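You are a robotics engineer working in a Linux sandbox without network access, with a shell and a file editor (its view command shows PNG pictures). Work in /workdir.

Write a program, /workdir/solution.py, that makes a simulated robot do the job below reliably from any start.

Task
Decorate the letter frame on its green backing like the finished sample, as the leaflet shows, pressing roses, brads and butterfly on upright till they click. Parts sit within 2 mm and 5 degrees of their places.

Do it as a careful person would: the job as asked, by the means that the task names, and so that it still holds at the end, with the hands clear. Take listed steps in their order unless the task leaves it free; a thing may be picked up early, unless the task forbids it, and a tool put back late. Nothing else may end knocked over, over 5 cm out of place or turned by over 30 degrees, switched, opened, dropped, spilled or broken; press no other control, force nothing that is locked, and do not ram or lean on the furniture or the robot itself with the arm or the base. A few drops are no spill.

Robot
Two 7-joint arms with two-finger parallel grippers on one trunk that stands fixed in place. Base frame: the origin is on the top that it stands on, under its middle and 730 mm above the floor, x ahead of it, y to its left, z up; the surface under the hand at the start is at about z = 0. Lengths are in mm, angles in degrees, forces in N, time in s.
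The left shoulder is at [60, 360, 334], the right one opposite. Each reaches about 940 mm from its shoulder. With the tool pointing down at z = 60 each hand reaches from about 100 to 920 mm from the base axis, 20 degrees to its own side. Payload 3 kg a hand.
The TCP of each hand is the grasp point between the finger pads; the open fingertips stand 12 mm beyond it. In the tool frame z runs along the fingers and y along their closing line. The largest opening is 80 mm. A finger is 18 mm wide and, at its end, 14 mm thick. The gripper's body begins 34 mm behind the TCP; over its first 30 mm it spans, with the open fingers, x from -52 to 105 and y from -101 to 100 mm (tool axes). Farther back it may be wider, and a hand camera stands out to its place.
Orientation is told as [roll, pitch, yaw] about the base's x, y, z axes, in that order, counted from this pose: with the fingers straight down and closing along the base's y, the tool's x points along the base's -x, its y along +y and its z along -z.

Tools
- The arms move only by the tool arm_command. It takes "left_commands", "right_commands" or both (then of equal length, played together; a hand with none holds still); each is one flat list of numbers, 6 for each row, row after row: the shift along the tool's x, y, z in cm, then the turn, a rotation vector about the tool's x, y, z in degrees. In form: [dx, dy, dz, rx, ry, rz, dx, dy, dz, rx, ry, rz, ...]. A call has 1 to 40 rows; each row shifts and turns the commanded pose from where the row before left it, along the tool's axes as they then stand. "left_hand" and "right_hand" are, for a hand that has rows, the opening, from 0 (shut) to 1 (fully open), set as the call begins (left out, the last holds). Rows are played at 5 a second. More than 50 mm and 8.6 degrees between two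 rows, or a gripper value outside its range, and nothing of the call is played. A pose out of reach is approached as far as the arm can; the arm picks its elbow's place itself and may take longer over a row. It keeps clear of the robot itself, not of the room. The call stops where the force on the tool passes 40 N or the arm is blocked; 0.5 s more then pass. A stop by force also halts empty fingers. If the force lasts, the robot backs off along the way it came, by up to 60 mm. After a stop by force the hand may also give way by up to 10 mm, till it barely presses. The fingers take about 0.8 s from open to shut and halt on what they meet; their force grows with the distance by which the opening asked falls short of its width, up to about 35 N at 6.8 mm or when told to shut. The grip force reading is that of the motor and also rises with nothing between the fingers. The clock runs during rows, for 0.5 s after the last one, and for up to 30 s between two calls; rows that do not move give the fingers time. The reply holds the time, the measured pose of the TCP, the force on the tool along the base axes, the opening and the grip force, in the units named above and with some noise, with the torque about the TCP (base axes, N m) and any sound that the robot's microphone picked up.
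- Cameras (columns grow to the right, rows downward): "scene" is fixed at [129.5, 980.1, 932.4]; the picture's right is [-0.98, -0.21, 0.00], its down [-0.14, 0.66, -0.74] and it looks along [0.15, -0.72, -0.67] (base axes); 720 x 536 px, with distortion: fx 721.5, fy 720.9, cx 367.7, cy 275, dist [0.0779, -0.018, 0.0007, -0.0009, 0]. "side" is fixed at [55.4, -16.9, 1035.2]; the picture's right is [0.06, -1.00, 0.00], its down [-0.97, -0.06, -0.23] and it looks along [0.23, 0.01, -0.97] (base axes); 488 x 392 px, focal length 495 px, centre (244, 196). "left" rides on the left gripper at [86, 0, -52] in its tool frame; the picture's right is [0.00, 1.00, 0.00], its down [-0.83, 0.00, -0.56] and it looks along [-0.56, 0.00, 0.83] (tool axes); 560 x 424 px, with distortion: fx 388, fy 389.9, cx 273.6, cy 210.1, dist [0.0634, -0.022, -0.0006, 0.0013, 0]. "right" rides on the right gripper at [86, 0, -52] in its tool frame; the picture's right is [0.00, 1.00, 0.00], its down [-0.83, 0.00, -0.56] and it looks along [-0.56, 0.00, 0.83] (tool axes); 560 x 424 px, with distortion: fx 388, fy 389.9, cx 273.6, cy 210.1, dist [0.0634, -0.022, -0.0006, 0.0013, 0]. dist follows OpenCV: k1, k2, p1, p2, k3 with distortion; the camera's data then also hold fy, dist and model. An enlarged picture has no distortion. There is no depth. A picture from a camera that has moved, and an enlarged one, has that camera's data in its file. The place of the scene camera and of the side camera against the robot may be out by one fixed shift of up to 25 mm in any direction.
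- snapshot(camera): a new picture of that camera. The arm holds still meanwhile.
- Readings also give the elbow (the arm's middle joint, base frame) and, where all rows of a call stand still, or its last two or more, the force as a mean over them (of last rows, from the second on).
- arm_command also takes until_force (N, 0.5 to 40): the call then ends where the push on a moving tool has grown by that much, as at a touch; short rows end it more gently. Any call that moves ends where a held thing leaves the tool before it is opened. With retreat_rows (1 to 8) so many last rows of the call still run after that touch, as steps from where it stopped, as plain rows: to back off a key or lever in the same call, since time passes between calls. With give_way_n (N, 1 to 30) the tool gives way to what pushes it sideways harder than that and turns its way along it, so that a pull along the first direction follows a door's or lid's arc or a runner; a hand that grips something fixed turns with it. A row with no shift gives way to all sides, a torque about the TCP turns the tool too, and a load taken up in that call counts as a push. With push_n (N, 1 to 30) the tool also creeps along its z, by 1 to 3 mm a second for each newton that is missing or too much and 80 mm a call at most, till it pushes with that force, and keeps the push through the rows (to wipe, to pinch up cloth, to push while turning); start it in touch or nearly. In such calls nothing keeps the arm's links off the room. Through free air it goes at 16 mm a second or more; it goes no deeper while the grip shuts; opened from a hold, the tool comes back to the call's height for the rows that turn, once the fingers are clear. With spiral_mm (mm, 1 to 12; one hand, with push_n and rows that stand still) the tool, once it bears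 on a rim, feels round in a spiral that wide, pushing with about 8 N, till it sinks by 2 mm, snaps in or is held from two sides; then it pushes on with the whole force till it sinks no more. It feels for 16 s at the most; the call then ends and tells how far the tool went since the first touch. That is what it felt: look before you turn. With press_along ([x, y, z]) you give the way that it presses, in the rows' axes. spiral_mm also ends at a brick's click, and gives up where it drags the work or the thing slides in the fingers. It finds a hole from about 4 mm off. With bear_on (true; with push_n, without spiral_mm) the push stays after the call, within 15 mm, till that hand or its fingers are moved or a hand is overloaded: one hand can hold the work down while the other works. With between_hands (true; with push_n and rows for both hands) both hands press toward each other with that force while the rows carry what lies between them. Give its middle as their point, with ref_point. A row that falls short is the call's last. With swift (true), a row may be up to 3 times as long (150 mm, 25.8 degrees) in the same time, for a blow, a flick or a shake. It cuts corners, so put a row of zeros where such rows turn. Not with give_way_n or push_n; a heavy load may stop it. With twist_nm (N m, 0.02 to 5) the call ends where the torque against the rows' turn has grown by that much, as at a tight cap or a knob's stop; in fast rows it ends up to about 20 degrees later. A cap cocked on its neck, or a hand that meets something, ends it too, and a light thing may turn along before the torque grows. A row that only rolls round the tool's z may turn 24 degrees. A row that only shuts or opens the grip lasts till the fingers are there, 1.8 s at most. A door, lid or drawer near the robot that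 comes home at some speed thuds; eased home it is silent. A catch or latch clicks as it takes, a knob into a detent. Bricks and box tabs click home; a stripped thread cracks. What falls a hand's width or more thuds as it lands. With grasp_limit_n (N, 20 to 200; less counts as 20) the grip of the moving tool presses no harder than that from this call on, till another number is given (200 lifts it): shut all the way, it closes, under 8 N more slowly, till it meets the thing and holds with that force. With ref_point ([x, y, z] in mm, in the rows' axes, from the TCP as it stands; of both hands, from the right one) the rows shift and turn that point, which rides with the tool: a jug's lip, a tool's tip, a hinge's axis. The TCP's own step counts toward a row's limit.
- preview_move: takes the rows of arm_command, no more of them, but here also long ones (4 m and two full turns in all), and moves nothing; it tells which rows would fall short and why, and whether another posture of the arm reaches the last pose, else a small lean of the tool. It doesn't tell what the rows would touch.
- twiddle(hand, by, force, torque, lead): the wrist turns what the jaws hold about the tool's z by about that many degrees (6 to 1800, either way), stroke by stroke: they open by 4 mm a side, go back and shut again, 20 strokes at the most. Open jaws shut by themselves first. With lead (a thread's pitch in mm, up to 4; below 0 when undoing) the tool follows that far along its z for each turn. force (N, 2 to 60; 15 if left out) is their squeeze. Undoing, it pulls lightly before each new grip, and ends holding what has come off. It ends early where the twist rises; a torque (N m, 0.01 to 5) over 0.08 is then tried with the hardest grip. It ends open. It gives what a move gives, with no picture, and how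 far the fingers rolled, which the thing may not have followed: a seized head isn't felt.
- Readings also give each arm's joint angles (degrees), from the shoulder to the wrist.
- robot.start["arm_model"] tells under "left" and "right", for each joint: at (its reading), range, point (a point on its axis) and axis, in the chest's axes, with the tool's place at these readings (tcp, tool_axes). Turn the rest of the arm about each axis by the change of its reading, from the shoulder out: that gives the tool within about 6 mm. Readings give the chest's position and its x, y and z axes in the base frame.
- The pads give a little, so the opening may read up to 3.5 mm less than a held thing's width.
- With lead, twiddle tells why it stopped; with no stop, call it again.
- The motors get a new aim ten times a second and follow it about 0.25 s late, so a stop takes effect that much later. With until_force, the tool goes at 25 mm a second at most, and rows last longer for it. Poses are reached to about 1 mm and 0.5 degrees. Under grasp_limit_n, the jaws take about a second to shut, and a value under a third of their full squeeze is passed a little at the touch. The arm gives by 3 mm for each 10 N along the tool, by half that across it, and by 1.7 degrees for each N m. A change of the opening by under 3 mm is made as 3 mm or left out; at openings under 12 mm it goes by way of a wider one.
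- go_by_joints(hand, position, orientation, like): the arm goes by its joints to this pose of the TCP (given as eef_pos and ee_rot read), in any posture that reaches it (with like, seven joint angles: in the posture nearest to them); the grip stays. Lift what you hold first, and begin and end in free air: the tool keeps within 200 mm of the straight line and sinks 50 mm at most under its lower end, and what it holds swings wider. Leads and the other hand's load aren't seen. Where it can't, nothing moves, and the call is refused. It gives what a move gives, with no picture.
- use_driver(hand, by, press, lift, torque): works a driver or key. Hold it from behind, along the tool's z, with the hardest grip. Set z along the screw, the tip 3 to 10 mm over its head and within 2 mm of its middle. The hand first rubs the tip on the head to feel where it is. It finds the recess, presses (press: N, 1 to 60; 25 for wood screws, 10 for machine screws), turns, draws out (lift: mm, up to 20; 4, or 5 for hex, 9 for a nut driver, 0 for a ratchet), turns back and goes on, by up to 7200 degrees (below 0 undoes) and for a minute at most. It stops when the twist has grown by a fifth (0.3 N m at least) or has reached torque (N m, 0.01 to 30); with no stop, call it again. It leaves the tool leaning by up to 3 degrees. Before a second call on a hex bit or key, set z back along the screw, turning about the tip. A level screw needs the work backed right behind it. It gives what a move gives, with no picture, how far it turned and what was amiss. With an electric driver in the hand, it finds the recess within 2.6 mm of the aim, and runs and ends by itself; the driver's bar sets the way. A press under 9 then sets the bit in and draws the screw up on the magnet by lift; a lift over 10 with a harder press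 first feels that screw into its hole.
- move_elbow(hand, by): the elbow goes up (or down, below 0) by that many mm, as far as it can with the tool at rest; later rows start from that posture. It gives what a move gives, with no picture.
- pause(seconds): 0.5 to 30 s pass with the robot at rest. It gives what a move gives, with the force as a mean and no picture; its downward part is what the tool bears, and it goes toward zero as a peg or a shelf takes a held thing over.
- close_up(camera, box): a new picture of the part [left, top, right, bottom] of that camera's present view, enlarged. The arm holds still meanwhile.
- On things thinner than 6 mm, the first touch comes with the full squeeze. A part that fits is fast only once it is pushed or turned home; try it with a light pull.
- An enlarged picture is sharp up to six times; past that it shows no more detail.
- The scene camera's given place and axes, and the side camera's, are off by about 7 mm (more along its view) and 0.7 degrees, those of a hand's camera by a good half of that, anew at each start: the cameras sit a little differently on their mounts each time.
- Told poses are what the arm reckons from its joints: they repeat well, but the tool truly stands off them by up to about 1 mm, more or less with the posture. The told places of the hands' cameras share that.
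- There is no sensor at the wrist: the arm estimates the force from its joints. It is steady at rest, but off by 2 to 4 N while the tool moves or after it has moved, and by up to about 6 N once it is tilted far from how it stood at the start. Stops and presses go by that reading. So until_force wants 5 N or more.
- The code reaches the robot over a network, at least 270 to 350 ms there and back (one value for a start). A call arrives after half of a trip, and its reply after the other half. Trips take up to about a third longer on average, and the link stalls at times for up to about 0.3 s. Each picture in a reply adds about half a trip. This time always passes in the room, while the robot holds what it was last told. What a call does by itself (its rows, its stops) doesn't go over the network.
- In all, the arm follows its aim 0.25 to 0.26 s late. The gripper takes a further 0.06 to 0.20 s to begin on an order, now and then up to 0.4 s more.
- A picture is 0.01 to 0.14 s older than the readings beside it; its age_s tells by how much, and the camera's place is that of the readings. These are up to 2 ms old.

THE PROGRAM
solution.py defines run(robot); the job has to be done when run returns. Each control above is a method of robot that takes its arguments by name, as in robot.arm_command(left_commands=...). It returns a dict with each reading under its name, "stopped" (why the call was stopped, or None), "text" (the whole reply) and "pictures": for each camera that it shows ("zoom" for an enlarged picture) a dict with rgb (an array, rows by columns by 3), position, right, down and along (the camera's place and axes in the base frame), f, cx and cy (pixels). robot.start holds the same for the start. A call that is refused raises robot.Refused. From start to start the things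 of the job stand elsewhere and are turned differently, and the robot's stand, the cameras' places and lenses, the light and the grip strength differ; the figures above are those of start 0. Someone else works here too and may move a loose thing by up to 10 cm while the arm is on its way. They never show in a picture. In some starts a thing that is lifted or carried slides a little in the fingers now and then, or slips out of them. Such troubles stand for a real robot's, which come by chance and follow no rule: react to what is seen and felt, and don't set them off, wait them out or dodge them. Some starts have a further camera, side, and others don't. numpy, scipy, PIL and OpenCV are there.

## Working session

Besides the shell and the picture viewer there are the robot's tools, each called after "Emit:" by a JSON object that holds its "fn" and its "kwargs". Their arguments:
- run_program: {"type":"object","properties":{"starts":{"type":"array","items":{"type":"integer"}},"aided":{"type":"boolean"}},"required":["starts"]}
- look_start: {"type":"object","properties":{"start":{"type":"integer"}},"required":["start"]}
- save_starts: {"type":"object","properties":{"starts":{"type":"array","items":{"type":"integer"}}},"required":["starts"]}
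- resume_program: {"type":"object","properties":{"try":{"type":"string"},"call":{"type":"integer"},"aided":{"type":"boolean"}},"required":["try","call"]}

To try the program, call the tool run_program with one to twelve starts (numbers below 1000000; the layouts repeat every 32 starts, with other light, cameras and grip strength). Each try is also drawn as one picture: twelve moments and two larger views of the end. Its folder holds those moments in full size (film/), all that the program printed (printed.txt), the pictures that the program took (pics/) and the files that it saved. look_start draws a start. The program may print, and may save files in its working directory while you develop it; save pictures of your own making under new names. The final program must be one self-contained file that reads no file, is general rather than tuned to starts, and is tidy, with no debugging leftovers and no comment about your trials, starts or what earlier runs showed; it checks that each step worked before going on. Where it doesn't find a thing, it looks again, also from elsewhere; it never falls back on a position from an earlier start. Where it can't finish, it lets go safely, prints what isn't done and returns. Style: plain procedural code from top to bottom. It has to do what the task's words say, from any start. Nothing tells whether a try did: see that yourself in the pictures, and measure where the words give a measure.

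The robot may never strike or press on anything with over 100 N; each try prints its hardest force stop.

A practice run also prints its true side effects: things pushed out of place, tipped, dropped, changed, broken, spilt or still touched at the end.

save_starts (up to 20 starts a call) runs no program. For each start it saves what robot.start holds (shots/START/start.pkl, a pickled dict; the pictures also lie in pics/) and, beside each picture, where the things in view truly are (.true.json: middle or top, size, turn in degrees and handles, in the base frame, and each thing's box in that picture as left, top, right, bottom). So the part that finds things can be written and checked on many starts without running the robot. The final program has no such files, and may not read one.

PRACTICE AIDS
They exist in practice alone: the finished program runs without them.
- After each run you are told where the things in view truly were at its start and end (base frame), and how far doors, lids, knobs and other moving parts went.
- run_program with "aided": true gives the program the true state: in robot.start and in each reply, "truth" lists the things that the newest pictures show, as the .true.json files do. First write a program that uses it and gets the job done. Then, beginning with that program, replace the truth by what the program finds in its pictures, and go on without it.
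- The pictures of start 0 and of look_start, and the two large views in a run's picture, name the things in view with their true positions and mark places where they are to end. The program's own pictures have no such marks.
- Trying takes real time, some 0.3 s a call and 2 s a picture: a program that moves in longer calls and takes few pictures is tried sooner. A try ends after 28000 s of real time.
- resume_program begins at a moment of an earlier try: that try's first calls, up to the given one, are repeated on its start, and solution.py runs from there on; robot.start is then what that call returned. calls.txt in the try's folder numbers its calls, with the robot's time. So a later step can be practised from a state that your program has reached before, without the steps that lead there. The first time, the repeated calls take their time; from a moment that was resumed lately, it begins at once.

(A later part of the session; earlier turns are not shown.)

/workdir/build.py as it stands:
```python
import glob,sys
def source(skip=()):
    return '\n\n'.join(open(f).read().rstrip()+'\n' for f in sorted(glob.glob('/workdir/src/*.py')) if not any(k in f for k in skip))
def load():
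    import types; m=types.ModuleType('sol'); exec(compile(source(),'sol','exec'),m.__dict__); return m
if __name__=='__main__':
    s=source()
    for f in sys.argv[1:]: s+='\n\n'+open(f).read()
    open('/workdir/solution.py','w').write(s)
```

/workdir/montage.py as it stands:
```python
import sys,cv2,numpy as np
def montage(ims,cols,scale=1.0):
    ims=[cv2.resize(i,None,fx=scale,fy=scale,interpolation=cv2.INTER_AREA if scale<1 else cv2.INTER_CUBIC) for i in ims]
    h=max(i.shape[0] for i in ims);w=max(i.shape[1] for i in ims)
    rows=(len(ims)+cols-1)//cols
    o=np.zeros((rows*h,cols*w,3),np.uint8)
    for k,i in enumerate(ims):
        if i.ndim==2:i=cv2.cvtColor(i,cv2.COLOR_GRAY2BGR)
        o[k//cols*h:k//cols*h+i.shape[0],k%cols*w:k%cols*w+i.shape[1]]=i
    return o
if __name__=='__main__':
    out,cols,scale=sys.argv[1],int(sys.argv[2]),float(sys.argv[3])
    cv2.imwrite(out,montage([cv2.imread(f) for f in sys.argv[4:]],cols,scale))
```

```bash
cd /workdir && n=$(grep -n "SEAT letter" runs/040_start344/log.txt | cut -d: -f1); tail -n +$n runs/040_start344/log.txt | grep -v "^ident\|^  File\|^    " | cut -c1-200 | head -150
```

```text
SEAT letter [0.0,0.0,0.0] t 517.4 real 1024 cpu 111 call 277 OK [0.0,0.0,0.0] yaw 0.2 tilt 0.0 [0.0,0.0,0.2] s0.72 
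plan butterfly right [179.5,292.4,21.3] yaw -40 lean 52 w 52.7 cost 31.7 STAGE
  [278] t525.6 go_ r [230.2,248.9,127.0] [-0.4,51.9,-40.4] F[-0.7,-2.4,-2.8] o51.0/0.1 [20,44,50,116,40,30,63]  
  [279] t526.7 arm r [230.2,249.0,126.6] [-0.2,51.9,-40.3] F[-0.9,-2.1,-3.1] o51.0/0.0   
plan butterfly right [178.6,294.4,19.6] yaw -35 lean 49 w 53.1 cost 21.0 STAGE
  [281] t539.2 arm r [191.2,279.7,60.2] [6.1,48.8,-35.6] F[-0.4,-2.4,-2.6] o61.9/0.1  {'right_hand': 0.78} 
measure [101, 102] butterfly [175.4,293.8,5.2] yaw 24.5 tilt 4.1 s0.79 moved [1.66,-1.31,4.61] [-3.7,-4.4,-0.2]
plan butterfly right [181.3,293.3,23.8] yaw -40 lean 54 w 52.9 cost 10.6 STAGE
  [283] t572.9 arm r [182.5,292.3,24.7] [-0.3,54.1,-40.2] F[0.3,-1.7,-1.6] o61.9/0.1  {'until_force': 8.0, 'right_hand': 0.78} 
  [284] t575.5 arm r [182.7,292.3,24.8] [-0.3,54.1,-40.2] F[0.2,-2.1,-1.8] o44.9/0.1  {'grasp_limit_n': 25, 'right_hand': 0.57} 
Setback: the fingers did not close on the butterfly as they should
  [285] t577.1 arm r [182.7,292.3,24.7] [-0.3,54.1,-40.2] F[0.3,-2.2,-1.9] o52.9/0.1  {'right_hand': 0.66} 
  [286] t579.6 arm r [237.0,247.0,133.3] [-0.3,54.1,-40.3] F[-1.3,-0.3,-2.3] o52.9/0.1   
plan butterfly right [192.8,300.1,24.6] yaw 5 lean 49 w 34.9 cost 25.3 STAGE
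  [287] t611.8 go_ r [257.4,291.2,131.2] [5.9,49.0,4.5] F[-1.0,-0.4,-1.2] o52.9/0.1 [44,54,26,76,25,76,51]  
  [288] t612.8 arm r [257.4,291.4,131.5] [6.0,49.0,4.4] F[-0.9,-0.6,-1.1] o52.9/0.1   
plan butterfly right [177.9,313.7,24.1] yaw 0 lean 54 w 40.6 cost 22.5 STAGE
  [290] t632.3 arm r [198.3,312.9,64.7] [-0.2,54.2,-0.2] F[-0.5,-0.4,-1.5] o50.0/0.1  {'right_hand': 0.62} 
measure [103, 104] butterfly [160.7,314.0,-1.6] yaw 91.5 tilt 1.4 s0.77 moved [-3.13,1.13,-7.17] [1.8,3.3,-0.7]
plan butterfly right [176.6,314.5,21.3] yaw 0 lean 52 w 40.2 cost 47.4 STAGE
  [292] t646.0 arm r [178.4,314.1,25.3] [-0.1,52.1,-0.2] F[-0.4,-0.5,-0.9] o50.0/0.0  {'until_force': 8.0, 'right_hand': 0.61} 
Setback: the fingers did not get down to the butterfly
  [293] t647.6 arm r [178.5,314.0,25.3] [-0.1,52.1,-0.2] F[-0.4,-0.7,-0.8] o58.0/0.1  {'right_hand': 0.72} 
  [294] t650.0 arm r [247.9,313.9,137.5] [-0.2,52.1,-0.2] F[-0.5,0.6,-0.6] o58.0/0.1   
nudge butterfly [160.7,314.0,-1.6] yaw 91.5 tilt 1.4 right [171.8,297.7,21.5] [171.7,252.7,21.5] o 80 yaw 0 lean 49 cost 79.8
  [295] t660.4 go_ r [236.2,296.7,129.4] [0.4,49.0,0.2] F[-0.1,-0.1,-1.6] o58.0/0.0 [44,55,29,75,21,76,57]  
  [296] t661.5 arm r [235.9,296.8,129.1] [0.3,49.0,0.2] F[-0.2,-0.1,-1.6] o58.0/0.0   
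nudge butterfly [160.2,313.9,-0.3] yaw 91.6 tilt 5.6 right [172.0,297.6,21.5] [171.8,252.6,21.5] o 80 yaw 0 lean 49 cost 74.0
  [298] t666.7 go_ r [235.9,296.8,129.1] [0.3,49.0,0.2] F[-0.3,-0.1,-1.4] o58.0/0.1 [44,55,29,75,21,76,57]  
  [299] t667.7 arm r [235.9,296.8,129.1] [0.3,49.0,0.2] F[-0.3,0.0,-1.6] o58.0/0.0   
  [300] t669.3 arm r [190.7,296.8,62.3] [0.3,49.0,0.2] F[0.2,-2.0,-1.5] o80.0/0.0  {'right_hand': 1.0} 
  [301] t671.8 arm r [177.0,296.8,32.6] [0.3,49.0,0.2] F[-0.7,0.1,-0.7] o80.0/0.1  {'until_force': 8.0} right hand out of reach, approached as far as the arm can: row 8 (row 8: the arm would meet the 
  [302] t674.1 arm r [197.3,296.7,77.3] [0.3,49.0,0.2] F[0.1,-0.1,-2.5] o80.0/0.1   
  [303] t675.7 arm r [197.3,296.7,77.3] [0.3,49.0,0.2] F[-0.2,0.0,-2.8] o80.0/0.0  {'right_hand': 1.0} 
  [304] t677.3 arm r [237.8,296.2,134.6] [0.3,49.0,0.2] F[0.0,-1.0,-2.1] o80.0/0.0   
plan butterfly left [176.6,314.3,21.3] yaw 0 lean 52 w 40.4 cost 57.8 STAGE
  [306] t710.2 go_ r [453.5,41.1,366.4] [-0.3,22.5,5.4] F[0.8,0.4,-0.2] o80.0/0.1 [26,13,17,95,9,90,36]  
  [307] t712.5 go_ r [403.1,-288.5,539.2] [-6.1,8.9,-3.5] F[0.3,-0.5,-0.7] o80.0/0.0 [9,-28,3,115,-2,104,15]  
  [308] t714.1 go_ r [340.9,-361.1,608.6] [0.0,0.1,0.0] F[-1.5,-0.4,-0.6] o80.0/0.0 [0,-42,-0,115,-0,107,-0]  
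  [309] t716.2 go_ l [378.3,431.5,322.5] [41.9,37.2,37.0] F[0.8,-1.3,0.2] o70.1/0.0 [-24,-6,23,129,-16,107,22]  
  [310] t718.4 go_ l [250.9,425.0,122.6] [66.2,64.5,51.9] F[-0.3,-0.1,0.2] o70.1/0.2 [-56,36,50,141,-31,105,40]  
  [311] t720.6 go_ l [242.8,314.3,126.1] [0.0,52.0,0.0] F[0.9,-0.7,1.1] o70.1/0.0 [-93,79,81,154,-48,103,60]  
  [312] t721.7 arm l [242.8,314.4,126.0] [0.1,52.1,0.0] F[1.0,-0.8,0.9] o70.1/0.1   
plan butterfly left [173.8,314.0,21.3] yaw 0 lean 52 w 40.3 cost 76.3 STAGE
  [314] t743.6 arm l [193.5,313.6,62.1] [0.0,51.8,-0.2] F[0.8,-1.1,0.3] o49.1/0.1  {'left_hand': 0.61} 
measure [107, 108] butterfly [159.6,313.2,-0.7] yaw 91.6 tilt 5.0 s0.78 moved [0.25,-0.29,0.17] [-0.4,-0.6,-0.4]
plan butterfly left [174.0,313.8,21.3] yaw 0 lean 52 w 40.3 cost 65.7 STAGE
  [316] t776.7 arm l [177.9,313.8,30.2] [-0.1,51.8,-0.2] F[2.8,-2.0,0.5] o49.1/0.2  {'until_force': 8.0, 'left_hand': 0.61} left hand out of reach, approached as far as the arm can: row 9 (row 9: the 
Setback: the fingers did not get down to the butterfly
  [317] t778.4 arm l [177.9,313.7,29.2] [-0.1,51.8,-0.2] F[2.7,-1.7,0.4] o57.1/0.2  {'left_hand': 0.71} 
  [318] t780.8 arm l [243.3,313.2,132.8] [0.0,51.7,-0.2] F[1.2,-0.4,-0.1] o57.1/0.0   
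nudge butterfly [159.6,313.2,-0.7] yaw 91.6 tilt 5.0 right [171.2,296.9,18.8] [171.1,251.9,18.8] o 80 yaw 0 lean 49 cost 65.3
  [319] t810.5 go_ l [320.3,450.1,187.6] [57.4,54.5,49.1] F[1.0,-1.2,0.2] o57.1/0.1 [-44,18,38,135,-23,105,29]  
  [320] t813.4 go_ l [340.9,359.6,608.3] [-0.3,0.0,0.1] F[0.9,-1.2,0.2] o57.1/0.0 [0,-42,-0,115,0,107,0]  
  [321] t815.9 go_ r [412.1,-151.6,499.2] [-2.6,12.6,9.1] F[0.7,-0.1,-1.3] o80.0/0.0 [13,-19,14,111,5,100,16]  
  [322] t819.8 go_ r [235.2,295.7,126.6] [0.1,48.9,-0.1] F[0.4,-0.1,-1.2] o80.0/0.1 [44,55,29,76,21,76,57]  
  [323] t820.8 arm r [235.2,295.7,126.6] [0.1,48.9,-0.1] F[0.4,-0.2,-1.6] o80.0/0.0   
nudge butterfly [160.3,314.1,-0.4] yaw 91.7 tilt 4.4 right [171.9,297.8,21.5] [171.8,252.8,21.5] o 80 yaw 0 lean 49 cost 74.6
  [325] t825.9 go_ r [236.1,296.3,128.7] [0.1,48.9,-0.1] F[0.0,-0.5,-2.2] o80.0/0.1 [44,55,29,76,21,76,57]  
  [326] t827.0 arm r [236.1,296.4,128.6] [0.1,48.9,-0.1] F[0.1,-0.4,-2.5] o80.0/0.0   
  [327] t828.6 arm r [190.1,296.3,62.8] [0.1,49.0,-0.1] F[0.4,0.1,-1.1] o80.0/0.0  {'right_hand': 1.0} 
  [328] t831.0 arm r [176.4,297.2,31.7] [0.2,48.9,-0.1] F[0.6,-0.3,-0.7] o80.0/0.0  {'until_force': 8.0} right hand out of reach, approached as far as the arm can: row 8 (row 8: the arm would meet the
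  [329] t833.1 arm r [197.4,296.5,77.7] [0.1,48.9,-0.2] F[-0.1,-0.7,-2.3] o80.0/0.1   
  [330] t834.7 arm r [197.4,296.7,77.8] [0.1,48.9,-0.1] F[0.0,-0.6,-2.4] o80.0/0.1  {'right_hand': 1.0} 
  [331] t836.4 arm r [238.4,296.7,133.3] [0.1,48.9,-0.1] F[-0.6,-1.0,-1.9] o80.0/0.1   
plan butterfly right [164.4,291.0,21.3] yaw -60 lean 52 w 34.4 cost 70.7 STAGE
  [333] t868.6 go_ r [229.2,298.3,136.2] [14.6,55.6,-13.3] F[0.5,-0.8,-2.9] o80.0/0.2 [40,44,30,99,50,51,46]  
  [334] t870.8 go_ r [198.0,232.5,126.5] [0.0,52.0,-60.1] F[-0.3,-2.2,-2.0] o80.0/0.1 [39,30,36,122,94,23,39]  
  [335] t871.8 arm r [197.8,232.7,126.6] [-0.1,52.1,-60.1] F[-0.2,-2.3,-2.2] o80.0/0.1   
plan butterfly right [176.6,314.7,21.3] yaw 0 lean 52 w 40.3 cost 68.7 STAGE
  [337] t878.9 go_ r [204.7,308.5,111.5] [2.9,61.3,-20.0] F[-1.0,-0.6,-1.7] o80.0/0.0 [45,50,25,92,51,59,50]  
  [338] t880.6 go_ r [243.5,313.4,126.5] [0.2,51.9,0.0] F[-1.5,-0.9,-2.1] o80.0/0.1 [48,60,26,66,24,82,57]  
  [339] t881.7 arm r [243.7,313.6,126.9] [0.3,51.9,0.0] F[-1.3,-0.5,-1.9] o80.0/0.1   
plan butterfly right [176.7,314.6,21.3] yaw 0 lean 52 w 40.3 cost 50.4 STAGE
  [341] t887.9 arm r [196.4,313.6,61.9] [0.4,52.0,0.6] F[-0.1,-0.3,-0.6] o48.9/0.0  {'right_hand': 0.61} 
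measure [112, 113] butterfly [160.4,314.0,-1.2] yaw 91.5 tilt 2.9 s0.80 moved [-0.18,-0.08,-0.73] [-0.1,0.2,-0.2]
plan butterfly right [174.5,314.5,21.3] yaw 0 lean 52 w 40.3 cost 60.5 STAGE
  [343] t901.1 arm r [246.6,313.7,133.5] [0.4,52.0,0.6] F[0.3,0.5,-2.9] o48.9/0.1   
nudge butterfly [160.4,314.0,-1.2] yaw 91.5 tilt 2.9 right [171.8,297.6,18.8] [171.6,252.6,18.8] o 80 yaw 0 lean 49 cost 60.3
  [344] t905.3 go_ r [236.6,296.5,126.3] [0.1,49.2,-0.2] F[0.3,-0.6,-2.3] o48.9/0.0 [44,56,28,75,22,76,57]  
  [345] t906.3 arm r [236.3,296.7,126.1] [0.0,49.2,-0.2] F[0.2,-0.6,-2.7] o48.9/0.1   
nudge butterfly [160.6,313.8,-0.4] yaw 91.6 tilt 3.4 right [172.0,297.4,21.5] [171.9,252.4,21.5] o 80 yaw 0 lean 49 cost 72.9
  [347] t911.1 go_ r [236.2,296.0,129.0] [0.1,49.2,-0.2] F[1.0,-0.4,-1.6] o48.9/0.1 [44,55,28,75,22,76,57]  
  [348] t912.1 arm r [236.1,296.1,129.0] [0.0,49.2,-0.2] F[1.0,-0.4,-1.9] o48.9/0.0   
  [349] t913.8 arm r [191.1,296.2,63.3] [0.0,49.2,-0.2] F[-0.4,-0.6,-1.8] o79.8/0.0  {'right_hand': 1.0} 
  [350] t916.2 arm r [176.3,296.6,31.2] [0.1,49.2,-0.2] F[0.9,-1.1,-1.9] o79.8/0.1  {'until_force': 8.0} right hand out of reach, approached as far as the arm can: row 8 (row 8: the arm would meet the
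  [351] t918.3 arm r [197.0,296.5,77.0] [0.0,49.2,-0.2] F[0.9,-0.8,-2.0] o79.8/0.1   
  [352] t919.9 arm r [197.1,296.5,76.8] [0.0,49.2,-0.2] F[0.8,-0.4,-1.9] o79.8/0.1  {'right_hand': 1.0} 
  [353] t921.5 arm r [238.8,295.9,133.6] [0.0,49.2,-0.2] F[0.3,-0.4,-1.7] o79.8/0.2   
plan butterfly right [176.7,314.4,21.3] yaw 0 lean 52 w 40.3 cost 68.3 STAGE
  [355] t953.3 go_ r [243.7,313.0,126.6] [-0.2,51.9,-0.4] F[0.0,-0.8,-1.7] o79.8/0.1 [47,61,26,65,24,82,57]  
  [356] t954.4 arm r [243.7,312.9,126.7] [-0.2,51.9,-0.3] F[0.4,-0.8,-1.5] o79.8/0.1   
plan butterfly right [176.6,314.4,21.3] yaw 0 lean 52 w 40.4 cost 56.8 STAGE
  [358] t960.9 arm r [196.7,313.7,62.2] [-0.2,52.1,-0.3] F[-0.1,0.0,-2.0] o48.9/0.1  {'right_hand': 0.61} 
measure [116, 117] butterfly [160.7,314.1,-0.3] yaw 91.5 tilt 1.4 s0.80 moved [0.18,0.05,0.15] [0.0,-0.5,0.0]
plan butterfly right [176.7,314.4,21.3] yaw 0 lean 52 w 40.4 cost 48.3 STAGE
  [360] t975.5 arm r [178.4,313.8,24.8] [-0.2,52.1,-0.3] F[0.3,-0.5,-2.7] o48.9/0.1  {'until_force': 8.0, 'right_hand': 0.61} 
Setback: the fingers did not get down to the butterfly
  [361] t977.1 arm r [178.4,313.8,24.8] [-0.2,52.0,-0.3] F[0.2,-0.6,-2.9] o56.9/0.1  {'right_hand': 0.71} 
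  [362] t979.5 arm r [247.7,313.9,136.7] [-0.3,52.0,-0.3] F[1.1,-0.2,-2.1] o56.9/0.1   
plan butterfly left [176.7,314.4,21.3] yaw 0 lean 52 w 40.4 cost 66.1 STAGE
  [363] t989.7 go_ r [470.1,27.1,385.6] [4.0,26.7,6.6] F[-0.6,-0.4,-0.8] o56.9/0.0 [24,15,15,90,14,96,32]  
  [364] t992.0 go_ r [382.6,-316.4,538.0] [0.0,14.3,-2.4] F[1.4,-0.7,-0.2] o56.9/0.0 [2,-30,3,116,3,108,8]  
  [365] t993.6 go_ r [341.3,-361.2,609.2] [0.2,0.0,-0.1] F[1.7,-0.6,-1.4] o56.9/0.1 [0,-42,-0,115,0,107,0]  
  [366] t995.7 go_ l [385.9,456.2,318.5] [41.3,36.8,39.0] F[1.9,2.1,1.6] o57.1/0.0 [-29,-4,24,127,-17,106,22]  
  [367] t997.8 go_ l [270.4,458.2,127.2] [63.9,57.0,53.2] F[-0.1,-0.7,-0.6] o57.1/0.0 [-59,32,49,140,-33,103,41]  
  [368] t1000.1 go_ l [243.0,314.4,126.2] [-0.3,52.0,-0.1] F[0.1,-0.7,0.9] o57.1/0.1 [-93,79,81,154,-48,103,60]  
  [369] t1001.1 arm l [243.2,314.3,126.3] [-0.2,52.1,-0.1] F[0.3,-0.7,0.9] o57.1/0.0   
plan butterfly left [176.1,313.8,21.3] yaw 0 lean 52 w 40.3 cost 65.1 STAGE
  [371] t1008.2 arm l [195.9,313.4,62.2] [-0.2,52.1,-0.1] F[2.6,-1.7,0.8] o49.1/0.1  {'left_hand': 0.61} 
measure [118, 119] butterfly [159.6,313.2,-0.8] yaw 91.5 tilt 4.5 s0.78 moved [-0.31,-0.16,-0.43] [-0.1,1.6,-0.3]
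plan butterfly left [174.0,313.6,21.3] yaw 0 lean 52 w 40.3 cost 73.4 STAGE
  [373] t1041.7 arm l [177.6,313.7,29.0] [-0.3,52.1,-0.1] F[1.9,-0.9,0.3] o49.1/0.1  {'until_force': 8.0, 'left_hand': 0.61} 
Setback: the fingers did not get down to the butterfly
  [374] t1043.3 arm l [177.6,313.7,29.0] [-0.3,52.1,-0.1] F[1.8,-1.0,0.4] o57.1/0.1  {'left_hand': 0.71} 
  [375] t1045.8 arm l [247.2,313.5,141.2] [-0.2,52.1,-0.1] F[0.3,-0.3,0.7] o57.1/0.1   
nudge butterfly [159.6,313.2,-0.8] yaw 91.5 tilt 4.5 right [171.2,296.8,18.8] [171.1,251.8,18.8] o 80 yaw 0 lean 49 cost 65.0
  [376] t1075.8 go_ l [322.2,443.8,190.3] [56.9,54.9,48.8] F[1.2,-0.6,-1.9] o57.1/0.1 [-44,18,39,134,-22,105,29]  
  [377] t1078.5 go_ l [340.2,359.5,608.1] [0.1,-0.2,0.1] F[-0.4,-1.0,2.5] o57.1/0.2 [0,-42,0,115,-0,107,0]  
  [378] t1080.1 go_ r [390.8,-319.7,526.7] [1.2,18.3,1.0] F[0.4,-0.7,-1.1] o56.9/0.0 [4,-26,1,114,3,110,4]  
  [379] t1082.4 go_ r [465.7,16.8,355.4] [1.8,27.0,7.1] F[0.9,-1.0,-1.4] o56.9/0.0 [23,15,16,95,12,93,31]  
  [380] t1084.6 go_ r [235.6,296.0,125.6] [0.1,49.1,-0.2] F[1.0,0.7,-2.0] o56.9/0.0 [44,56,29,76,21,76,57]  
  [381] t1085.7 arm r [235.4,295.6,126.4] [0.3,49.1,-0.1] F[1.2,0.8,-2.1] o56.9/0.0   
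nudge butterfly [160.2,314.2,-0.4] yaw 91.7 tilt 4.3 right [171.8,297.8,21.5] [171.7,252.8,21.5] o 80 yaw 0 lean 49 cost 75.8
  [383] t1090.8 go_ r [235.8,296.3,128.6] [0.2,49.1,-0.1] F[0.9,-0.5,-2.0] o56.9/0.0 [44,55,29,76,21,76,57]  
  [384] t1091.8 arm r [236.0,296.5,129.0] [0.3,49.1,-0.1] F[0.9,-0.3,-2.1] o56.9/0.0   
  [385] t1093.5 arm r [190.4,296.7,62.8] [0.2,49.1,-0.1] F[0.3,-1.0,-1.7] o79.8/0.0  {'right_hand': 1.0} 
  [386] t1095.9 arm r [177.2,296.5,31.9] [0.3,49.1,-0.1] F[2.0,-0.5,-0.9] o79.8/0.0  {'until_force': 8.0} right hand out of reach, approached as far as the arm can: row 8 (row 8: the arm would meet th
  [387] t1098.0 arm r [197.7,296.6,77.9] [0.2,49.1,-0.1] F[1.6,-0.4,-2.7] o79.8/0.1   
  [388] t1099.6 arm r [197.7,296.7,77.9] [0.3,49.1,-0.1] F[1.3,-0.4,-2.5] o79.8/0.1  {'right_hand': 1.0} 
  [389] t1101.2 arm r [237.7,296.1,134.2] [0.3,49.0,-0.1] F[1.4,-1.0,-1.7] o79.8/0.1   
plan butterfly right [164.3,291.1,21.3] yaw -60 lean 52 w 34.5 cost 73.7 STAGE
  [391] t1126.2 go_ r [263.8,246.3,122.4] [2.1,57.0,-57.1] F[0.4,-0.5,-2.4] o79.8/0.0 [33,36,35,116,85,30,39]  
  [392] t1127.4 go_ r [198.6,232.6,127.2] [0.2,52.0,-60.1] F[0.2,-1.4,-3.6] o79.8/0.1 [39,30,36,122,94,23,39]  
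  [393] t1128.5 arm r [197.6,233.1,127.1] [0.0,52.0,-60.1] F[1.0,-1.8,-3.6] o79.8/0.1   
plan butterfly right [176.9,314.9,21.3] yaw 0 lean 52 w 40.3 cost 77.3 STAGE
  [395] t1134.6 go_ r [247.8,255.7,146.7] [4.8,57.7,-54.2] F[-1.5,-0.9,-2.1] o79.8/0.0 [36,32,34,117,88,30,39]  
  [396] t1137.1 go_ r [243.8,313.4,126.7] [0.0,52.1,0.0] F[1.7,-0.4,-1.1] o79.8/0.1 [48,61,25,65,24,82,57]  
  [397] t1138.2 arm r [243.7,313.6,127.1] [0.1,52.1,0.0] F[1.7,-0.4,-1.2] o79.8/0.0   
plan butterfly right [176.7,314.4,21.3] yaw 0 lean 52 w 40.3 cost 59.9 STAGE
  [399] t1163.4 arm r [197.1,313.2,62.3] [-0.1,52.2,0.0] F[0.4,-0.3,-1.4] o48.9/0.1  {'right_hand': 0.61} 
measure [123, 124] butterfly [160.0,313.9,-2.0] yaw 91.6 tilt 3.6 s0.80 moved [-0.52,-0.13,-1.44] [-0.5,0.3,0.0]
plan butterfly right [172.3,314.4,20.4] yaw 0 lean 52 w 40.3 cost 84.5 STAGE
  [401] t1182.5 arm r [178.0,313.5,33.7] [0.0,52.2,0.0] F[1.9,0.2,-2.1] o48.9/0.1  {'until_force': 8.0, 'right_hand': 0.61} right hand out of reach, approached as far as the arm can: row 9 (row 9: the
Setback: the fingers did not get down to the butterfly
Traceback (most recent call last):
<run_path>.Setback: the fingers did not get down to the butterfly

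During handling of the above exception, another exception occurred:
```

```bash
cd /workdir && cat vw.py rj.py | head -70; grep -n "def foot_distance" -A8 src/*.py; grep "^CAL" runs/040_start344/log.txt; grep -h "plan butterfly" runs/0{30,32}_start88/log.txt runs/0[23]*_start56/log.txt 2>/dev/null | head -20; ls runs/040_start344/tiles | sed -n '95,140p' | tr '\n' ' '
```

```text
import build,pickle,cv2,glob,numpy as np,sys
from montage import montage
S=build.load(); globals().update({k:v for k,v in S.__dict__.items() if not k.startswith('__')})
np.set_printoptions(suppress=True,linewidth=170,precision=2)
_C={}
def rundir(r): return sorted(glob.glob(f'/workdir/runs/*{r}'))[-1]
def raws(r):
    if r not in _C:
        f=open(rundir(r)+'/views.pkl','rb'); L={}
        while True:
            try: d=pickle.load(f); L[d['n']]=d
            except EOFError: break
        _C[r]=L
    return _C[r]
def V(r,n):
    d=raws(r)[n]; A=CAMERA_AXES@d['tool'][1].T
    v=view_of(dict(rgb=cv2.imdecode(d['png'],1),f=d['f'],cx=d['centre'][0],cy=d['centre'][1],right=A[0],down=A[1],along=A[2]),d['fix'],d['cast'],d['tool'][0],d['opening']); v.n=n; v.hand=d['hand']; return v
def pic(v,parts=(),text=None):
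    im=np.ascontiguousarray(v.rgb[...,::-1]).copy()
    for g in parts:
        px,n,d=expected_edges(v,SHAPES[g.kind],g.p,g.R)
        for q,r in zip(px,d): cv2.circle(im,tuple(np.round(np.clip(q,-999,999)*8).astype(int).tolist()),7,(255,255,0) if r else (255,0,0),-1,cv2.LINE_AA,3)
    cv2.putText(im,str(v.n if text is None else text),(4,20),0,.7,(255,255,255),2); return im
def desc(p): return f'{p.kind} {p.p.round(1)} yaw {heading(p.R[:,0]):.1f} tilt {tilt_of(p.R):.1f}'+(f' m{p.merit:.0f} s{p.share:.2f} o{p.off:.2f}' if hasattr(p,'share') else '')
def P(kind,p,yaw=0,R=None): return SimpleNamespace(kind=kind,p=np.array(p,float),R=turn(2,yaw) if R is None else R)
if __name__=='__main__':
    r=sys.argv[1]; ns=[int(a) for a in sys.argv[2:]]
    cv2.imwrite('v/a.png',montage([pic(V(r,n)) for n in ns],min(3,len(ns)),1 if len(ns)<3 else .75))
from vw import *
def job_at(r,n,hand='right'):
    d=raws(r)[n]
    job=SimpleNamespace(backing=SimpleNamespace(kind='backing',p=d['backing'][0],R=d['backing'][1]),fixed_cameras=[],load={h:NO_LOAD for h in HANDS},calibrated=list(HANDS),hand=hand,failures=[],
      loose=[SimpleNamespace(kind=k,p=p,R=R,merit=50) for k,p,R in d['parts']],
      seats=[SimpleNamespace(kind=k,base=b,place=np.array(p,float),rise=r,part=None,detours=0,nudges=0) for k,b,p,r in DESIGN],now={h+'_joint angles':REST for h in HANDS})
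    for s,(k,p,R) in zip(job.seats,d['seated']): s.part=SimpleNamespace(kind=k,p=p,R=R)
    return job
def lean_of(R): return np.degrees(np.arctan2(R[2,0],-R[2,2]))
def showplan(p): print(p.hand,p.p.round(1),'yaw',round(heading(-p.R[:,0])),'lean',round(lean_of(p.R)),'w',round(p.width,1),'cost',round(p.cost,1),'direct' if p.turns is not None else 'STAGE')
src/10_arm.py:162:def foot_distance(c):
src/10_arm.py-163-    return np.minimum(*[column_distance(hand, c) for hand in HANDS])
src/10_arm.py-164-
src/10_arm.py-165-
src/10_arm.py-166-def ball_gaps(a, a_radius, b, b_radius):
src/10_arm.py-167-    """The least gap between two sets of balls, in each posture."""
src/10_arm.py-168-    squared = (a * a).sum(2)[:, :, None] + (b * b).sum(2)[:, None] - 2 * a @ b.transpose(0, 2, 1)
src/10_arm.py-169-    return (np.sqrt(np.maximum(squared, 0)) - a_radius[:, None] - b_radius).min((1, 2))
src/10_arm.py-170-
CAL left [ 7.28  1.24  1.75 -0.2   0.04 -0.02] [ 0.    0.   -0.11] [ 0.02 -0.05] [349.85  -4.28  14.  ]
CAL right [-1.69 -4.36 -0.99 -0.28  0.22  0.31] [-0.26  0.87 -0.46] [ 0.06 -0.05] [349.85  -4.28  14.  ]
plan butterfly right [181.6,293.3,25.1] yaw -34 lean 53 w 53 cost 26.2 STAGE
plan butterfly right [181.1,291.7,24.7] yaw -32 lean 55 w 53 cost 20.8 STAGE
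plan butterfly right [179.2,292.9,22.9] yaw -32 lean 50 w 53 cost 16.4 STAGE
plan butterfly right [289.9,279.2,25.2] yaw -151 lean -2 w 26.5 cost 6.2 direct
plan butterfly right [289.9,278.6,25.3] yaw -150 lean 0 w 26.5 cost 1.2 direct
plan butterfly right [290.0,278.6,24.8] yaw -150 lean 0 w 26.5 cost -4.8 direct
plan butterfly right [429.0,-5.0,42.9] yaw 90 lean 0 w 26.5 cost 6.8 direct
plan butterfly right [429.4,-4.5,43.0] yaw 90 lean 1 w 26.5 cost 1.4 direct
plan butterfly right [429.2,-4.5,42.4] yaw 90 lean 1 w 26.5 cost -3.2 direct
plan butterfly right [182.1,293.6,25.0] yaw -35 lean 52 w 53 cost 26.3 STAGE
plan butterfly right [181.0,291.4,24.8] yaw -31 lean 55 w 53 cost 17.7 STAGE
plan butterfly right [179.1,292.9,23.2] yaw -32 lean 50 w 53 cost 13.3 STAGE
plan butterfly right [289.7,294.3,26.4] yaw -151 lean -2 w 26.5 cost 6.2 direct
plan butterfly right [290.1,294.0,26.6] yaw -151 lean 0 w 26.5 cost -1.8 direct
plan butterfly right [289.8,293.8,25.0] yaw -151 lean 0 w 26.5 cost -7.8 direct
117_ms.png 118_id.png 118_ms.png 119_ms.png 120_id.png 121_id.png 122_id.png 123_id.png 123_ms.png 124_ms.png 
```

```bash
cd /workdir && cat src/10_arm.py src/20_motion.py
```

```text
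# ---------------------------------------------------------------- geometry

UP = np.array([0.0, 0.0, 1.0])
DOWN = np.diag([-1.0, 1.0, -1.0])


def turn(axis, degrees):
    """Rotation matrices about x, y or z (axis 0, 1, 2) for one angle or many."""
    a = np.radians(degrees)
    i, j = (axis + 1) % 3, (axis + 2) % 3
    R = np.zeros(np.shape(a) + (3, 3))
    R[..., axis, axis] = 1
    R[..., i, i] = R[..., j, j] = np.cos(a)
    R[..., j, i] = np.sin(a)
    R[..., i, j] = -np.sin(a)
    return R


def twist(vector):
    """Rotation matrix of a rotation vector in degrees."""
    return Rotation.from_rotvec(vector, degrees=True).as_matrix()


def twist_of(R):
    return Rotation.from_matrix(R).as_rotvec(degrees=True)


def tool_axes(yaw, lean=0.0, roll=0.0):
    """Tool pointing down; a positive lean tips it about its closing line, raising the camera."""
    return turn(2, yaw) @ turn(1, lean) @ turn(0, roll) @ DOWN


def wrap(degrees, period=360.0):
    return (degrees + period / 2) % period - period / 2


def unit(v):
    return v / np.maximum(norm(v, axis=-1, keepdims=True), 1e-9)


def heading(v):
    return np.degrees(np.arctan2(v[1], v[0]))


def within(points, width, height, u=0.0, v=0.0):
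    return (abs(points[..., 0] - u) < width / 2) & (abs(points[..., 1] - v) < height / 2)


def tilt_of(R):
    return np.degrees(np.arctan2(norm(R[:2, 2]), R[2, 2]))


# ---------------------------------------------------------------- the arms' model

HANDS = ("left", "right")
OTHER = {"left": "right", "right": "left"}
MIRROR = {"left": -1.0, "right": 1.0}
SHOULDER = {"left": np.array([60.0, 360.0, 334.0]), "right": np.array([60.0, -360.0, 334.0])}
LINKS = [(0, 0, 0), (0, 0, -90), (0, 316, 90), (82.5, 0, 90), (-82.5, 384, -90), (0, 0, 90), (88, 0, 90)]
JOINT_LOW = np.array([-164.0, -99, -164, 6, -125, -12, -209])
JOINT_HIGH = np.array([164.0, 99, 164, 169, 125, 179, 119])
REST = np.array([0.0, -42, 0, 115, 0, 107, 0])
LEVERS = np.array([300.0, 300, 300, 1, 1, 1])

# Balls that cover an arm: link, centre in that link's axes, radius. Link 7 is the tool.
ARM_BALLS = np.array(
    [(1, 0, 0, z, 62) for z in (-65, 0, 65)]
    + [(2, 0, 0, z, 60) for z in (-230, -170, -110)] + [(2, 35, 35, -55, 58)]
    + [(3, 0, 0, z, 60) for z in (-52, 0, 52)] + [(3, -45, 45, 30, 58)]
    + [(4, 0, 0, -285, 60), (4, 0, 15, -225, 58), (4, 0, 60, -165, 40), (4, 0, 80, -115, 32),
       (4, 0, 80, -65, 38), (4, 0, 65, 0, 54), (4, 0, 0, 0, 54)]
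    + [(6, 0, 0, z, 47) for z in (-35, 5, 45, 70)] + [(6, 38, 38, 80, 26), (6, 50, 50, 80, 22)], float)
TOOL_BALLS = np.array(
    [(7, 0, y, z, 25) for y in (-80, -48, -16, 16, 48, 80) for z in (-58, -98)]
    + [(7, -36, 0, -58, 21), (7, 55, 0, -74, 12), (7, 87, 0, -54, 20)], float)
NO_LOAD = np.zeros((0, 5))
FINGERTIP = 12.0
SAMPLE_AXES = turn(2, -102) @ turn(0, 64)


def link_frames(hand, joints):
    """Origins and axes of the seven links and the tool for each row of joint readings."""
    s = MIRROR[hand]
    q = np.atleast_2d(joints) * [s, 1, s, -1, s, -1, s] + [0, 0, 0, 0, 0, 180, 45 * s]
    p, R = np.tile(SHOULDER[hand], (len(q), 1)), np.tile(np.eye(3), (len(q), 1, 1))
    origins, axes = [], []
    for i, (a, d, alpha) in enumerate(LINKS):
        p = p + R[:, :, 0] * a
        R = R @ turn(0, alpha) @ turn(2, q[:, i])
        p = p + R[:, :, 2] * d
        origins.append(p)
        axes.append(R)
    origins.append(p + R[:, :, 2] * 207)
    axes.append(R @ turn(2, 180 - 45 * s))
    return np.stack(origins, 1), np.stack(axes, 1)


def postures(hand, p, R, step=6.0):
    """All joint readings that put the tool at this pose, the last joint taken in steps."""
    s = MIRROR[hand]
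    q7 = np.arange(-162, 163, step)
    R6 = R @ turn(2, 45 * s - 180 - q7) @ turn(0, -90)
    v = SHOULDER[hand] - (p - 207 * R[:, 2] - 88 * R6[:, :, 0])
    upper, fore = np.hypot(316, 82.5), np.hypot(384, 82.5)
    bend = (upper ** 2 + fore ** 2 - (v * v).sum(1)) / (2 * upper * fore)
    q4 = np.arccos(np.clip(bend, -1, 1)) - np.arctan(82.5 / 316) - np.arctan(82.5 / 384) - np.pi
    across = np.sign(82.5 - 82.5 * np.cos(q4) - 316 * np.sin(q4))
    v6 = np.einsum("nij,ni->nj", R6, v)
    along = (82.5 * np.sin(q4) - 316 * np.cos(q4) - 384) / np.hypot(v6[:, 0], v6[:, 1])
    ok = (abs(bend) < 1) & (abs(along) < 1)
    q4, q7, R6, v, v6, across, along = (a[ok] for a in (np.degrees(q4), q7, R6, v, v6, across, along))
    found = []
    for wrist in (1, -1):
        q6 = np.degrees(np.arctan2(v6[:, 0], v6[:, 1]) + wrist * np.arccos(along))
        R5 = R6 @ turn(2, -q6) @ turn(0, -90)
        v5 = np.einsum("nij,ni->jn", R5, v)
        q5 = -np.degrees(np.arctan2(v5[1] * across, v5[0] * across))
        R3 = R5 @ turn(2, -q5) @ turn(0, 90) @ turn(2, -q4) @ turn(0, -90)
        for e in (1, -1):
            q1 = np.degrees(np.arctan2(e * R3[:, 1, 2], e * R3[:, 0, 2]))
            q2 = e * np.degrees(np.arccos(np.clip(R3[:, 2, 2], -1, 1)))
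            q3 = np.degrees(np.arctan2(e * R3[:, 2, 1], -e * R3[:, 2, 0]))
            found.append(np.c_[s * q1, q2, s * q3, -q4, s * q5, wrap(180 - q6), s * q7 - 45])
    J = np.concatenate(found)
    return J[((J > JOINT_LOW + 1) & (J < JOINT_HIGH - 1)).all(1)]


def ball_centres(hand, joints, balls):
    origins, axes = link_frames(hand, joints)
    link = balls[:, 0].astype(int)
    return origins[:, link] + np.einsum("nkij,kj->nki", axes[:, link], balls[:, 1:4])


def box_distance(c, low, high):
    return norm(np.maximum(np.maximum(np.subtract(low, c), c - high), 0), axis=-1)


def room_distance(job, c):
    """Distance of points from the walls, the cupboard, the leaflet and sample, the pole and the fixed cameras."""
    x, y, z = c[..., 0], c[..., 1], c[..., 2]
    middle = job.backing.p[1]
    display = np.maximum.reduce([(520 + 0.5 * z - x) / 1.118, z - 272, y - middle - 370])
    finished = box_distance((c - [602, middle - 369, 138]) @ SAMPLE_AXES, (-92, -112, -60), (92, 112, 32))
    rise = np.maximum(z - 120, 0)
    pole = np.hypot(x + 0.09 * rise, y) - 22 - 0.2 * rise
    foot = np.minimum(box_distance(c, (-125, -30, 85), (72, 30, 122)), np.maximum(np.hypot(x, y) - 47, z - 90))
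    chair = np.maximum(x + 170, z - 260)
    cameras = [norm(c - place, axis=-1) - 60 for place in job.fixed_cameras]
    cupboard = np.hypot(np.maximum(495 - x, 0), np.maximum(825 - z, 0))
    bracket = np.maximum(0.63 * (750 - x) + 0.776 * (715 - z), 560 - x)
    return np.minimum.reduce([745 - x, y - middle + 625, display, finished, pole, foot, chair, cupboard, bracket] + cameras)


def column_distance(hand, c):
    """Distance of points from the space round an arm's foot and column that the controller keeps free."""
    x, y = c[..., 0] - 60, c[..., 1] - 0.99 * SHOULDER[hand][1]
    drums = [np.stack([np.hypot(np.maximum(x, rear), y) - radius, c[..., 2] - top])
             for radius, top, rear in ((102, 95, 0), (91, 146, -np.inf), (70, 300, -np.inf))]
    return np.min([np.minimum(d.max(0), 0) + norm(np.maximum(d, 0), axis=0) for d in drums], 0)


def foot_distance(c):
    return np.minimum(*[column_distance(hand, c) for hand in HANDS])


def ball_gaps(a, a_radius, b, b_radius):
    """The least gap between two sets of balls, in each posture."""
    squared = (a * a).sum(2)[:, :, None] + (b * b).sum(2)[:, None] - 2 * a @ b.transpose(0, 2, 1)
    return (np.sqrt(np.maximum(squared, 0)) - a_radius[:, None] - b_radius).min((1, 2))


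def other_arm_gaps(hand, centres, radius, other):
    """The gap from an arm's balls to the berth that is kept round the other arm; it is widest at the shoulder."""
    balls = np.r_[ARM_BALLS, TOOL_BALLS]
    return ball_gaps(centres, radius, ball_centres(OTHER[hand], other, balls), balls[:, 4] + np.where(balls[:, 0] <= 2, 62, 30))


def clearance(job, hand, joints, floor=0.0, other=REST, opening=80.0):
    """Free space round an arm and its load in each posture: to the room, the other arm, itself and a level floor."""
    balls = np.r_[ARM_BALLS, TOOL_BALLS, [(7, 0, side * (opening / 2 + 6), 0, 10) for side in (-1, 0, 1)], job.load[hand]]
    link, radius = balls[:, 0], balls[:, 4]
    c = ball_centres(hand, joints, balls)
    fixed = np.minimum.reduce([room_distance(job, c), column_distance(OTHER[hand], c), c[..., 2] - floor])
    fixed[:, link >= 4] = np.minimum(fixed[:, link >= 4], column_distance(hand, c[:, link >= 4]))
    wrist, inner = (link >= 6) | (link == 4) & (balls[:, 3] > -100), link <= 2
    return np.minimum.reduce([(fixed - radius).min(1), other_arm_gaps(hand, c, radius, other),
                              ball_gaps(c[:, wrist], radius[wrist], c[:, inner], radius[inner])])


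def jacobians(hand, joints):
    """How the tool shifts and turns for each radian of each joint's reading."""
    s = MIRROR[hand]
    origins, axes = link_frames(hand, joints)
    spins = axes[:, :7, :, 2] * np.array([s, 1, s, -1, s, -1, s])[:, None]
    return np.concatenate([np.cross(spins, origins[:, 7:] - origins[:, :7]), spins], 2).transpose(0, 2, 1)


def strain(hand, joints):
    """How awkward each posture is: near a joint's end, near a singularity, or with the elbow swung out."""
    weakest = np.linalg.svd(jacobians(hand, joints) / LEVERS[:, None], compute_uv=False)[:, -1]
    room = np.minimum(joints - JOINT_LOW, JOINT_HIGH - joints) / [15, 12, 15, 18, 15, 12, 20]
    return (np.maximum(1 - room, 0) ** 2 @ [10, 10, 10, 5, 10, 10, 10] + 6 * np.maximum(1 - weakest / 0.2, 0) ** 2
            + (joints[:, 2] / 110) ** 2 + (joints[:, 4] / 160) ** 2 + (joints[:, 0] / 130) ** 2)
# ---------------------------------------------------------------- moving

CRUISE_FLOOR = 44.0
TOUCH = 8.0
STILL = [0.0] * 6
MOST_ROWS = 40


class Setback(Exception):
    """A step did not come off; the caller looks again and tries anew."""


def pose(job, hand):
    """The tool's measured place and axes."""
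    turned = Rotation.from_euler("xyz", job.now[hand + "_ee_rot"], degrees=True).as_matrix()
    return job.now[hand + "_eef_pos"] + job.bias[hand], turned @ DOWN


def joints_now(job, hand):
    return np.array(job.now[hand + "_joint angles"], float)


def opening_now(job, hand):
    return job.now[hand + "_opening"]


def forget(job, part):
    job.loose = [other for other in job.loose if other is not part]


def lose(job, part, where):
    """Notes that a part is no longer where it was, and where to look for it first."""
    forget(job, part)
    job.lost_at = np.r_[where[:2], 0]


def give_up_load(job):
    """Notes that the held part has left the fingers."""
    part, job.held, job.load[job.hand] = job.held, None, NO_LOAD
    lose(job, part, pose(job, job.hand)[0])
    raise Setback(f"the {part.kind} has slipped out of the fingers")


def loss_reported(job):
    return "left the tool" in str(job.now["stopped"])


def load_is_gone(job):
    """Whether the held part has left the fingers. A soft one is held too lightly to feel, so the camera decides."""
    part, opening = job.held, opening_now(job, job.hand)
    if KINDS[part.kind].soft:
        if loss_reported(job):
            sense_hold(job, firm_hold(part), part.share)
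        return loss_reported(job) and part.share < 0.3
    return loss_reported(job) or opening < 4 or opening < part.grip - 0.5 and job.now[job.hand + "_finger_force"] < 1


def command(job, hand, control, arguments):
    """Runs a control of the robot, listens for a part clicking on or popping off, and notices if the held part has gone."""
    try:
        job.now = control(**arguments)
    except job.robot.Refused as refusal:
        raise Setback(f"the arm refused a move: {refusal}") from None
    stopped = job.now["stopped"]
    for sound in re.findall("snap|click|pop", " ".join(re.findall("heard.*", job.now["text"]))):
        job.clicked = sound != "pop"
    if stopped or "out of reach" in job.now["text"] or norm(pose(job, hand)[0] - job.aim[hand][0]) > 20:
        job.aim[hand] = pose(job, hand)
    if job.held and hand == job.hand and load_is_gone(job):
        give_up_load(job)
    return stopped


def play(job, hand, rows, opening=None, **options):
    """One arm_command for one hand; gives the reason if it was stopped."""
    options[hand + "_commands"] = [float(v) for row in rows for v in row]
    if opening is not None:
        options[hand + "_hand"] = float(np.clip(opening / 80, 0, 1))
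    return command(job, hand, job.robot.arm_command, options)


def postures_along(job, hand, legs):
    """The postures in which the controller will follow straight legs; it turns the joints as little as it can."""
    way, (p0, R0) = [joints_now(job, hand)], pose(job, hand)
    for p, R, _ in legs:
        change = np.r_[p - p0, np.radians(twist_of(R @ R0.T))] / LEVERS
        count = int(norm(change) / 0.03) + 1
        for _ in range(count):
            step = np.linalg.lstsq(jacobians(hand, way[-1])[0] / LEVERS[:, None], change / count, rcond=0.005)[0]
            way.append(way[-1] + np.degrees(step))
        p0, R0 = p, R
    return np.array(way)


def arm_stays_clear(job, hand, legs):
    """Whether the arm's links keep off the room, the table and the other arm while the tool follows straight legs."""
    c, radius = ball_centres(hand, postures_along(job, hand, legs), ARM_BALLS), ARM_BALLS[:, 4]
    gaps = np.minimum((np.minimum(room_distance(job, c), c[..., 2] + 10) - radius).min(1),
                      other_arm_gaps(hand, c, radius, joints_now(job, OTHER[hand])) + 20)
    return gaps.min() > min(5, gaps[0] - 2)


def slide(job, hand, legs, rest=0, **options):
    """Moves the tool along straight legs, each given by the place and axes at its end and a speed."""
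    if not arm_stays_clear(job, hand, legs):
        raise Setback("the arm would brush against the room")
    rows = []
    for p, R, speed in legs:
        p0, R0 = job.aim[hand]
        spin = twist_of(R0.T @ R)
        count = int(np.ceil(max(norm(p - p0) / (0.2 * speed), norm(spin) / 8, 1)))
        rows += [np.r_[(R0 @ twist(spin * i / count)).T @ (p - p0) / count / 10, spin / count] for i in range(count)]
        job.aim[hand] = (p, R)
    rows += [STILL] * rest
    while len(rows) > MOST_ROWS:
        aim, first, rows = job.aim[hand], rows[:MOST_ROWS], rows[MOST_ROWS:]
        if play(job, hand, first, **options):
            return job.now["stopped"]
        job.aim[hand] = aim
    return play(job, hand, rows, **options)


def move(job, hand, p, R, **options):
    """A straight move through free air that has to arrive."""
    if slide(job, hand, [(p, R, 150)], 1, **options) and loss_reported(job):
        slide(job, hand, [(p, R, 150)], 1, **options)
    if job.now["stopped"] or norm(pose(job, hand)[0] - p) > 4:
        raise Setback("the arm did not get to its place")


def descend(job, hand, legs, near, **options):
    """Goes down along legs till the tool touches something; tells whether it did.

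    The force reading jumps at times, so a stop that is not near the end counts only if it comes twice at one place.
    """
    last = np.inf
    for _ in range(5):
        if not slide(job, hand, legs, until_force=TOUCH, **options):
            return False
        z = pose(job, hand)[0][2]
        if last - z < 1 or z - legs[-1][0][2] < near:
            break
        last, legs = z, [leg for leg in legs if leg[0][2] < z]
    return True


def between(a, b, step=4.0):
    return np.linspace(a, b, int(abs(b - a).max() / step) + 2)


def way_is_free(job, hand, a, b, needed):
    return clearance(job, hand, between(a, b), CRUISE_FLOOR - needed, joints_now(job, OTHER[hand])).min() >= needed


def find_way(job, hand, start, goal):
    """Postures to pass through from start to goal, all clear of the room and the robot."""
    other = joints_now(job, OTHER[hand])
    most = clearance(job, hand, np.array([start, goal]), 0, other).min()
    for needed, every in product((min(20, most - 2), min(8, most - 5)), (1, 4)):
        if way_is_free(job, hand, start, goal, needed):
            return [goal]
        share = job.random.uniform(0, 1, (600, 1))
        vias = start + share * (goal - start) + job.random.normal(0, 1, (600, 7)) * job.random.uniform(3, 35, (600, 1))
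        vias += job.random.uniform(0, 1, (600, 1)) ** 2 * (REST - vias) * [1, 1, 1, 1, 1, 1, 0]
        vias = np.clip(vias, JOINT_LOW + 8, JOINT_HIGH - 8)
        vias = vias[clearance(job, hand, vias, CRUISE_FLOOR, other) > 25]
        vias = vias[np.argsort(norm(vias - start, axis=1) + norm(vias - goal, axis=1))][::every][:100]
        outward, inward = [], []
        for via in vias:
            leaves, arrives = way_is_free(job, hand, start, via, needed), way_is_free(job, hand, via, goal, needed)
            if leaves and arrives:
                return [via, goal]
            if leaves or arrives:
                (outward if leaves else inward).append(via)
        for a in outward[:6]:
            for b in inward[:6]:
                if way_is_free(job, hand, a, b, needed):
                    return [a, b, goal]
    raise Setback("there is no free way for the arm")


def reach_by_joints(job, hand, p, R, posture):
    """Sends the arm by its joints to a pose; tells whether the controller took the order."""
    angles, before = Rotation.from_matrix(R @ DOWN).as_euler("xyz", degrees=True), job.now
    try:
        command(job, hand, job.robot.go_by_joints, {
            "hand": hand, "position": (p - job.bias[hand]).tolist(), "orientation": angles.tolist(), "like": posture.tolist()})
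    except Setback:
        if job.now is not before:
            raise
        return False
    job.aim[hand] = pose(job, hand) if job.now["stopped"] else (p, R)
    return True


def swing(job, hand, goal, target=None):
    """Takes the arm to a posture, in legs short enough to keep to the checked way.

    Where the controller will not go by the joints, the tool follows the same way by rows.
    """
    stops = [joints_now(job, hand)]
    for corner in find_way(job, hand, stops[0], goal):
        stops += list(between(stops[-1], corner, 75.0)[1:])
    for before, stop in zip(stops, stops[1:]):
        origins, axes = link_frames(hand, between(before, stop, 10.0)[1:])
        legs = [(p, R, 180) for p, R in zip(origins[:, 7], axes[:, 7])]
        if target and stop is stops[-1]:
            legs[-1] = (*target, 180)
        p, R, _ = legs[-1]
        if not reach_by_joints(job, hand, p, R, stop):
            slide(job, hand, legs, 1)
        elif loss_reported(job):
            reach_by_joints(job, hand, p, R, stop)
        if job.now["stopped"] or norm(pose(job, hand)[0] - p) > 8:
            raise Setback("the arm was stopped on its way")


def park(job, hand):
    if abs(joints_now(job, hand) - REST).max() > 5:
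        swing(job, hand, REST)


def best_posture(job, hand, p, R, near, floor=0.0, pull=1.0, opening=80.0):
    """The easiest posture for a tool pose, with a liking for those near a given one; and its cost."""
    J = postures(hand, p, R)
    if not len(J):
        return None, np.inf
    free = clearance(job, hand, J, floor, opening=opening)
    cost = strain(hand, J) + 6 * np.maximum(1 - free / 25, 0) ** 2 + 8 * np.maximum(3 - free, 0)
    elbow_room = room_distance(job, link_frames(hand, J)[0][:, 3]) - 60
    cost += pull * (norm(J - near, axis=1) / 150) ** 2 + 20 * np.maximum(1 - elbow_room / 90, 0) ** 2
    return J[np.argmin(cost)], cost.min()


def go_to(job, hand, p, R, posture):
    """Takes the tool through free air to a pose, after getting the other arm out of the way."""
    park(job, OTHER[hand])
    job.hand = hand
    swing(job, hand, posture, (p, R))
    play(job, hand, [STILL])
```

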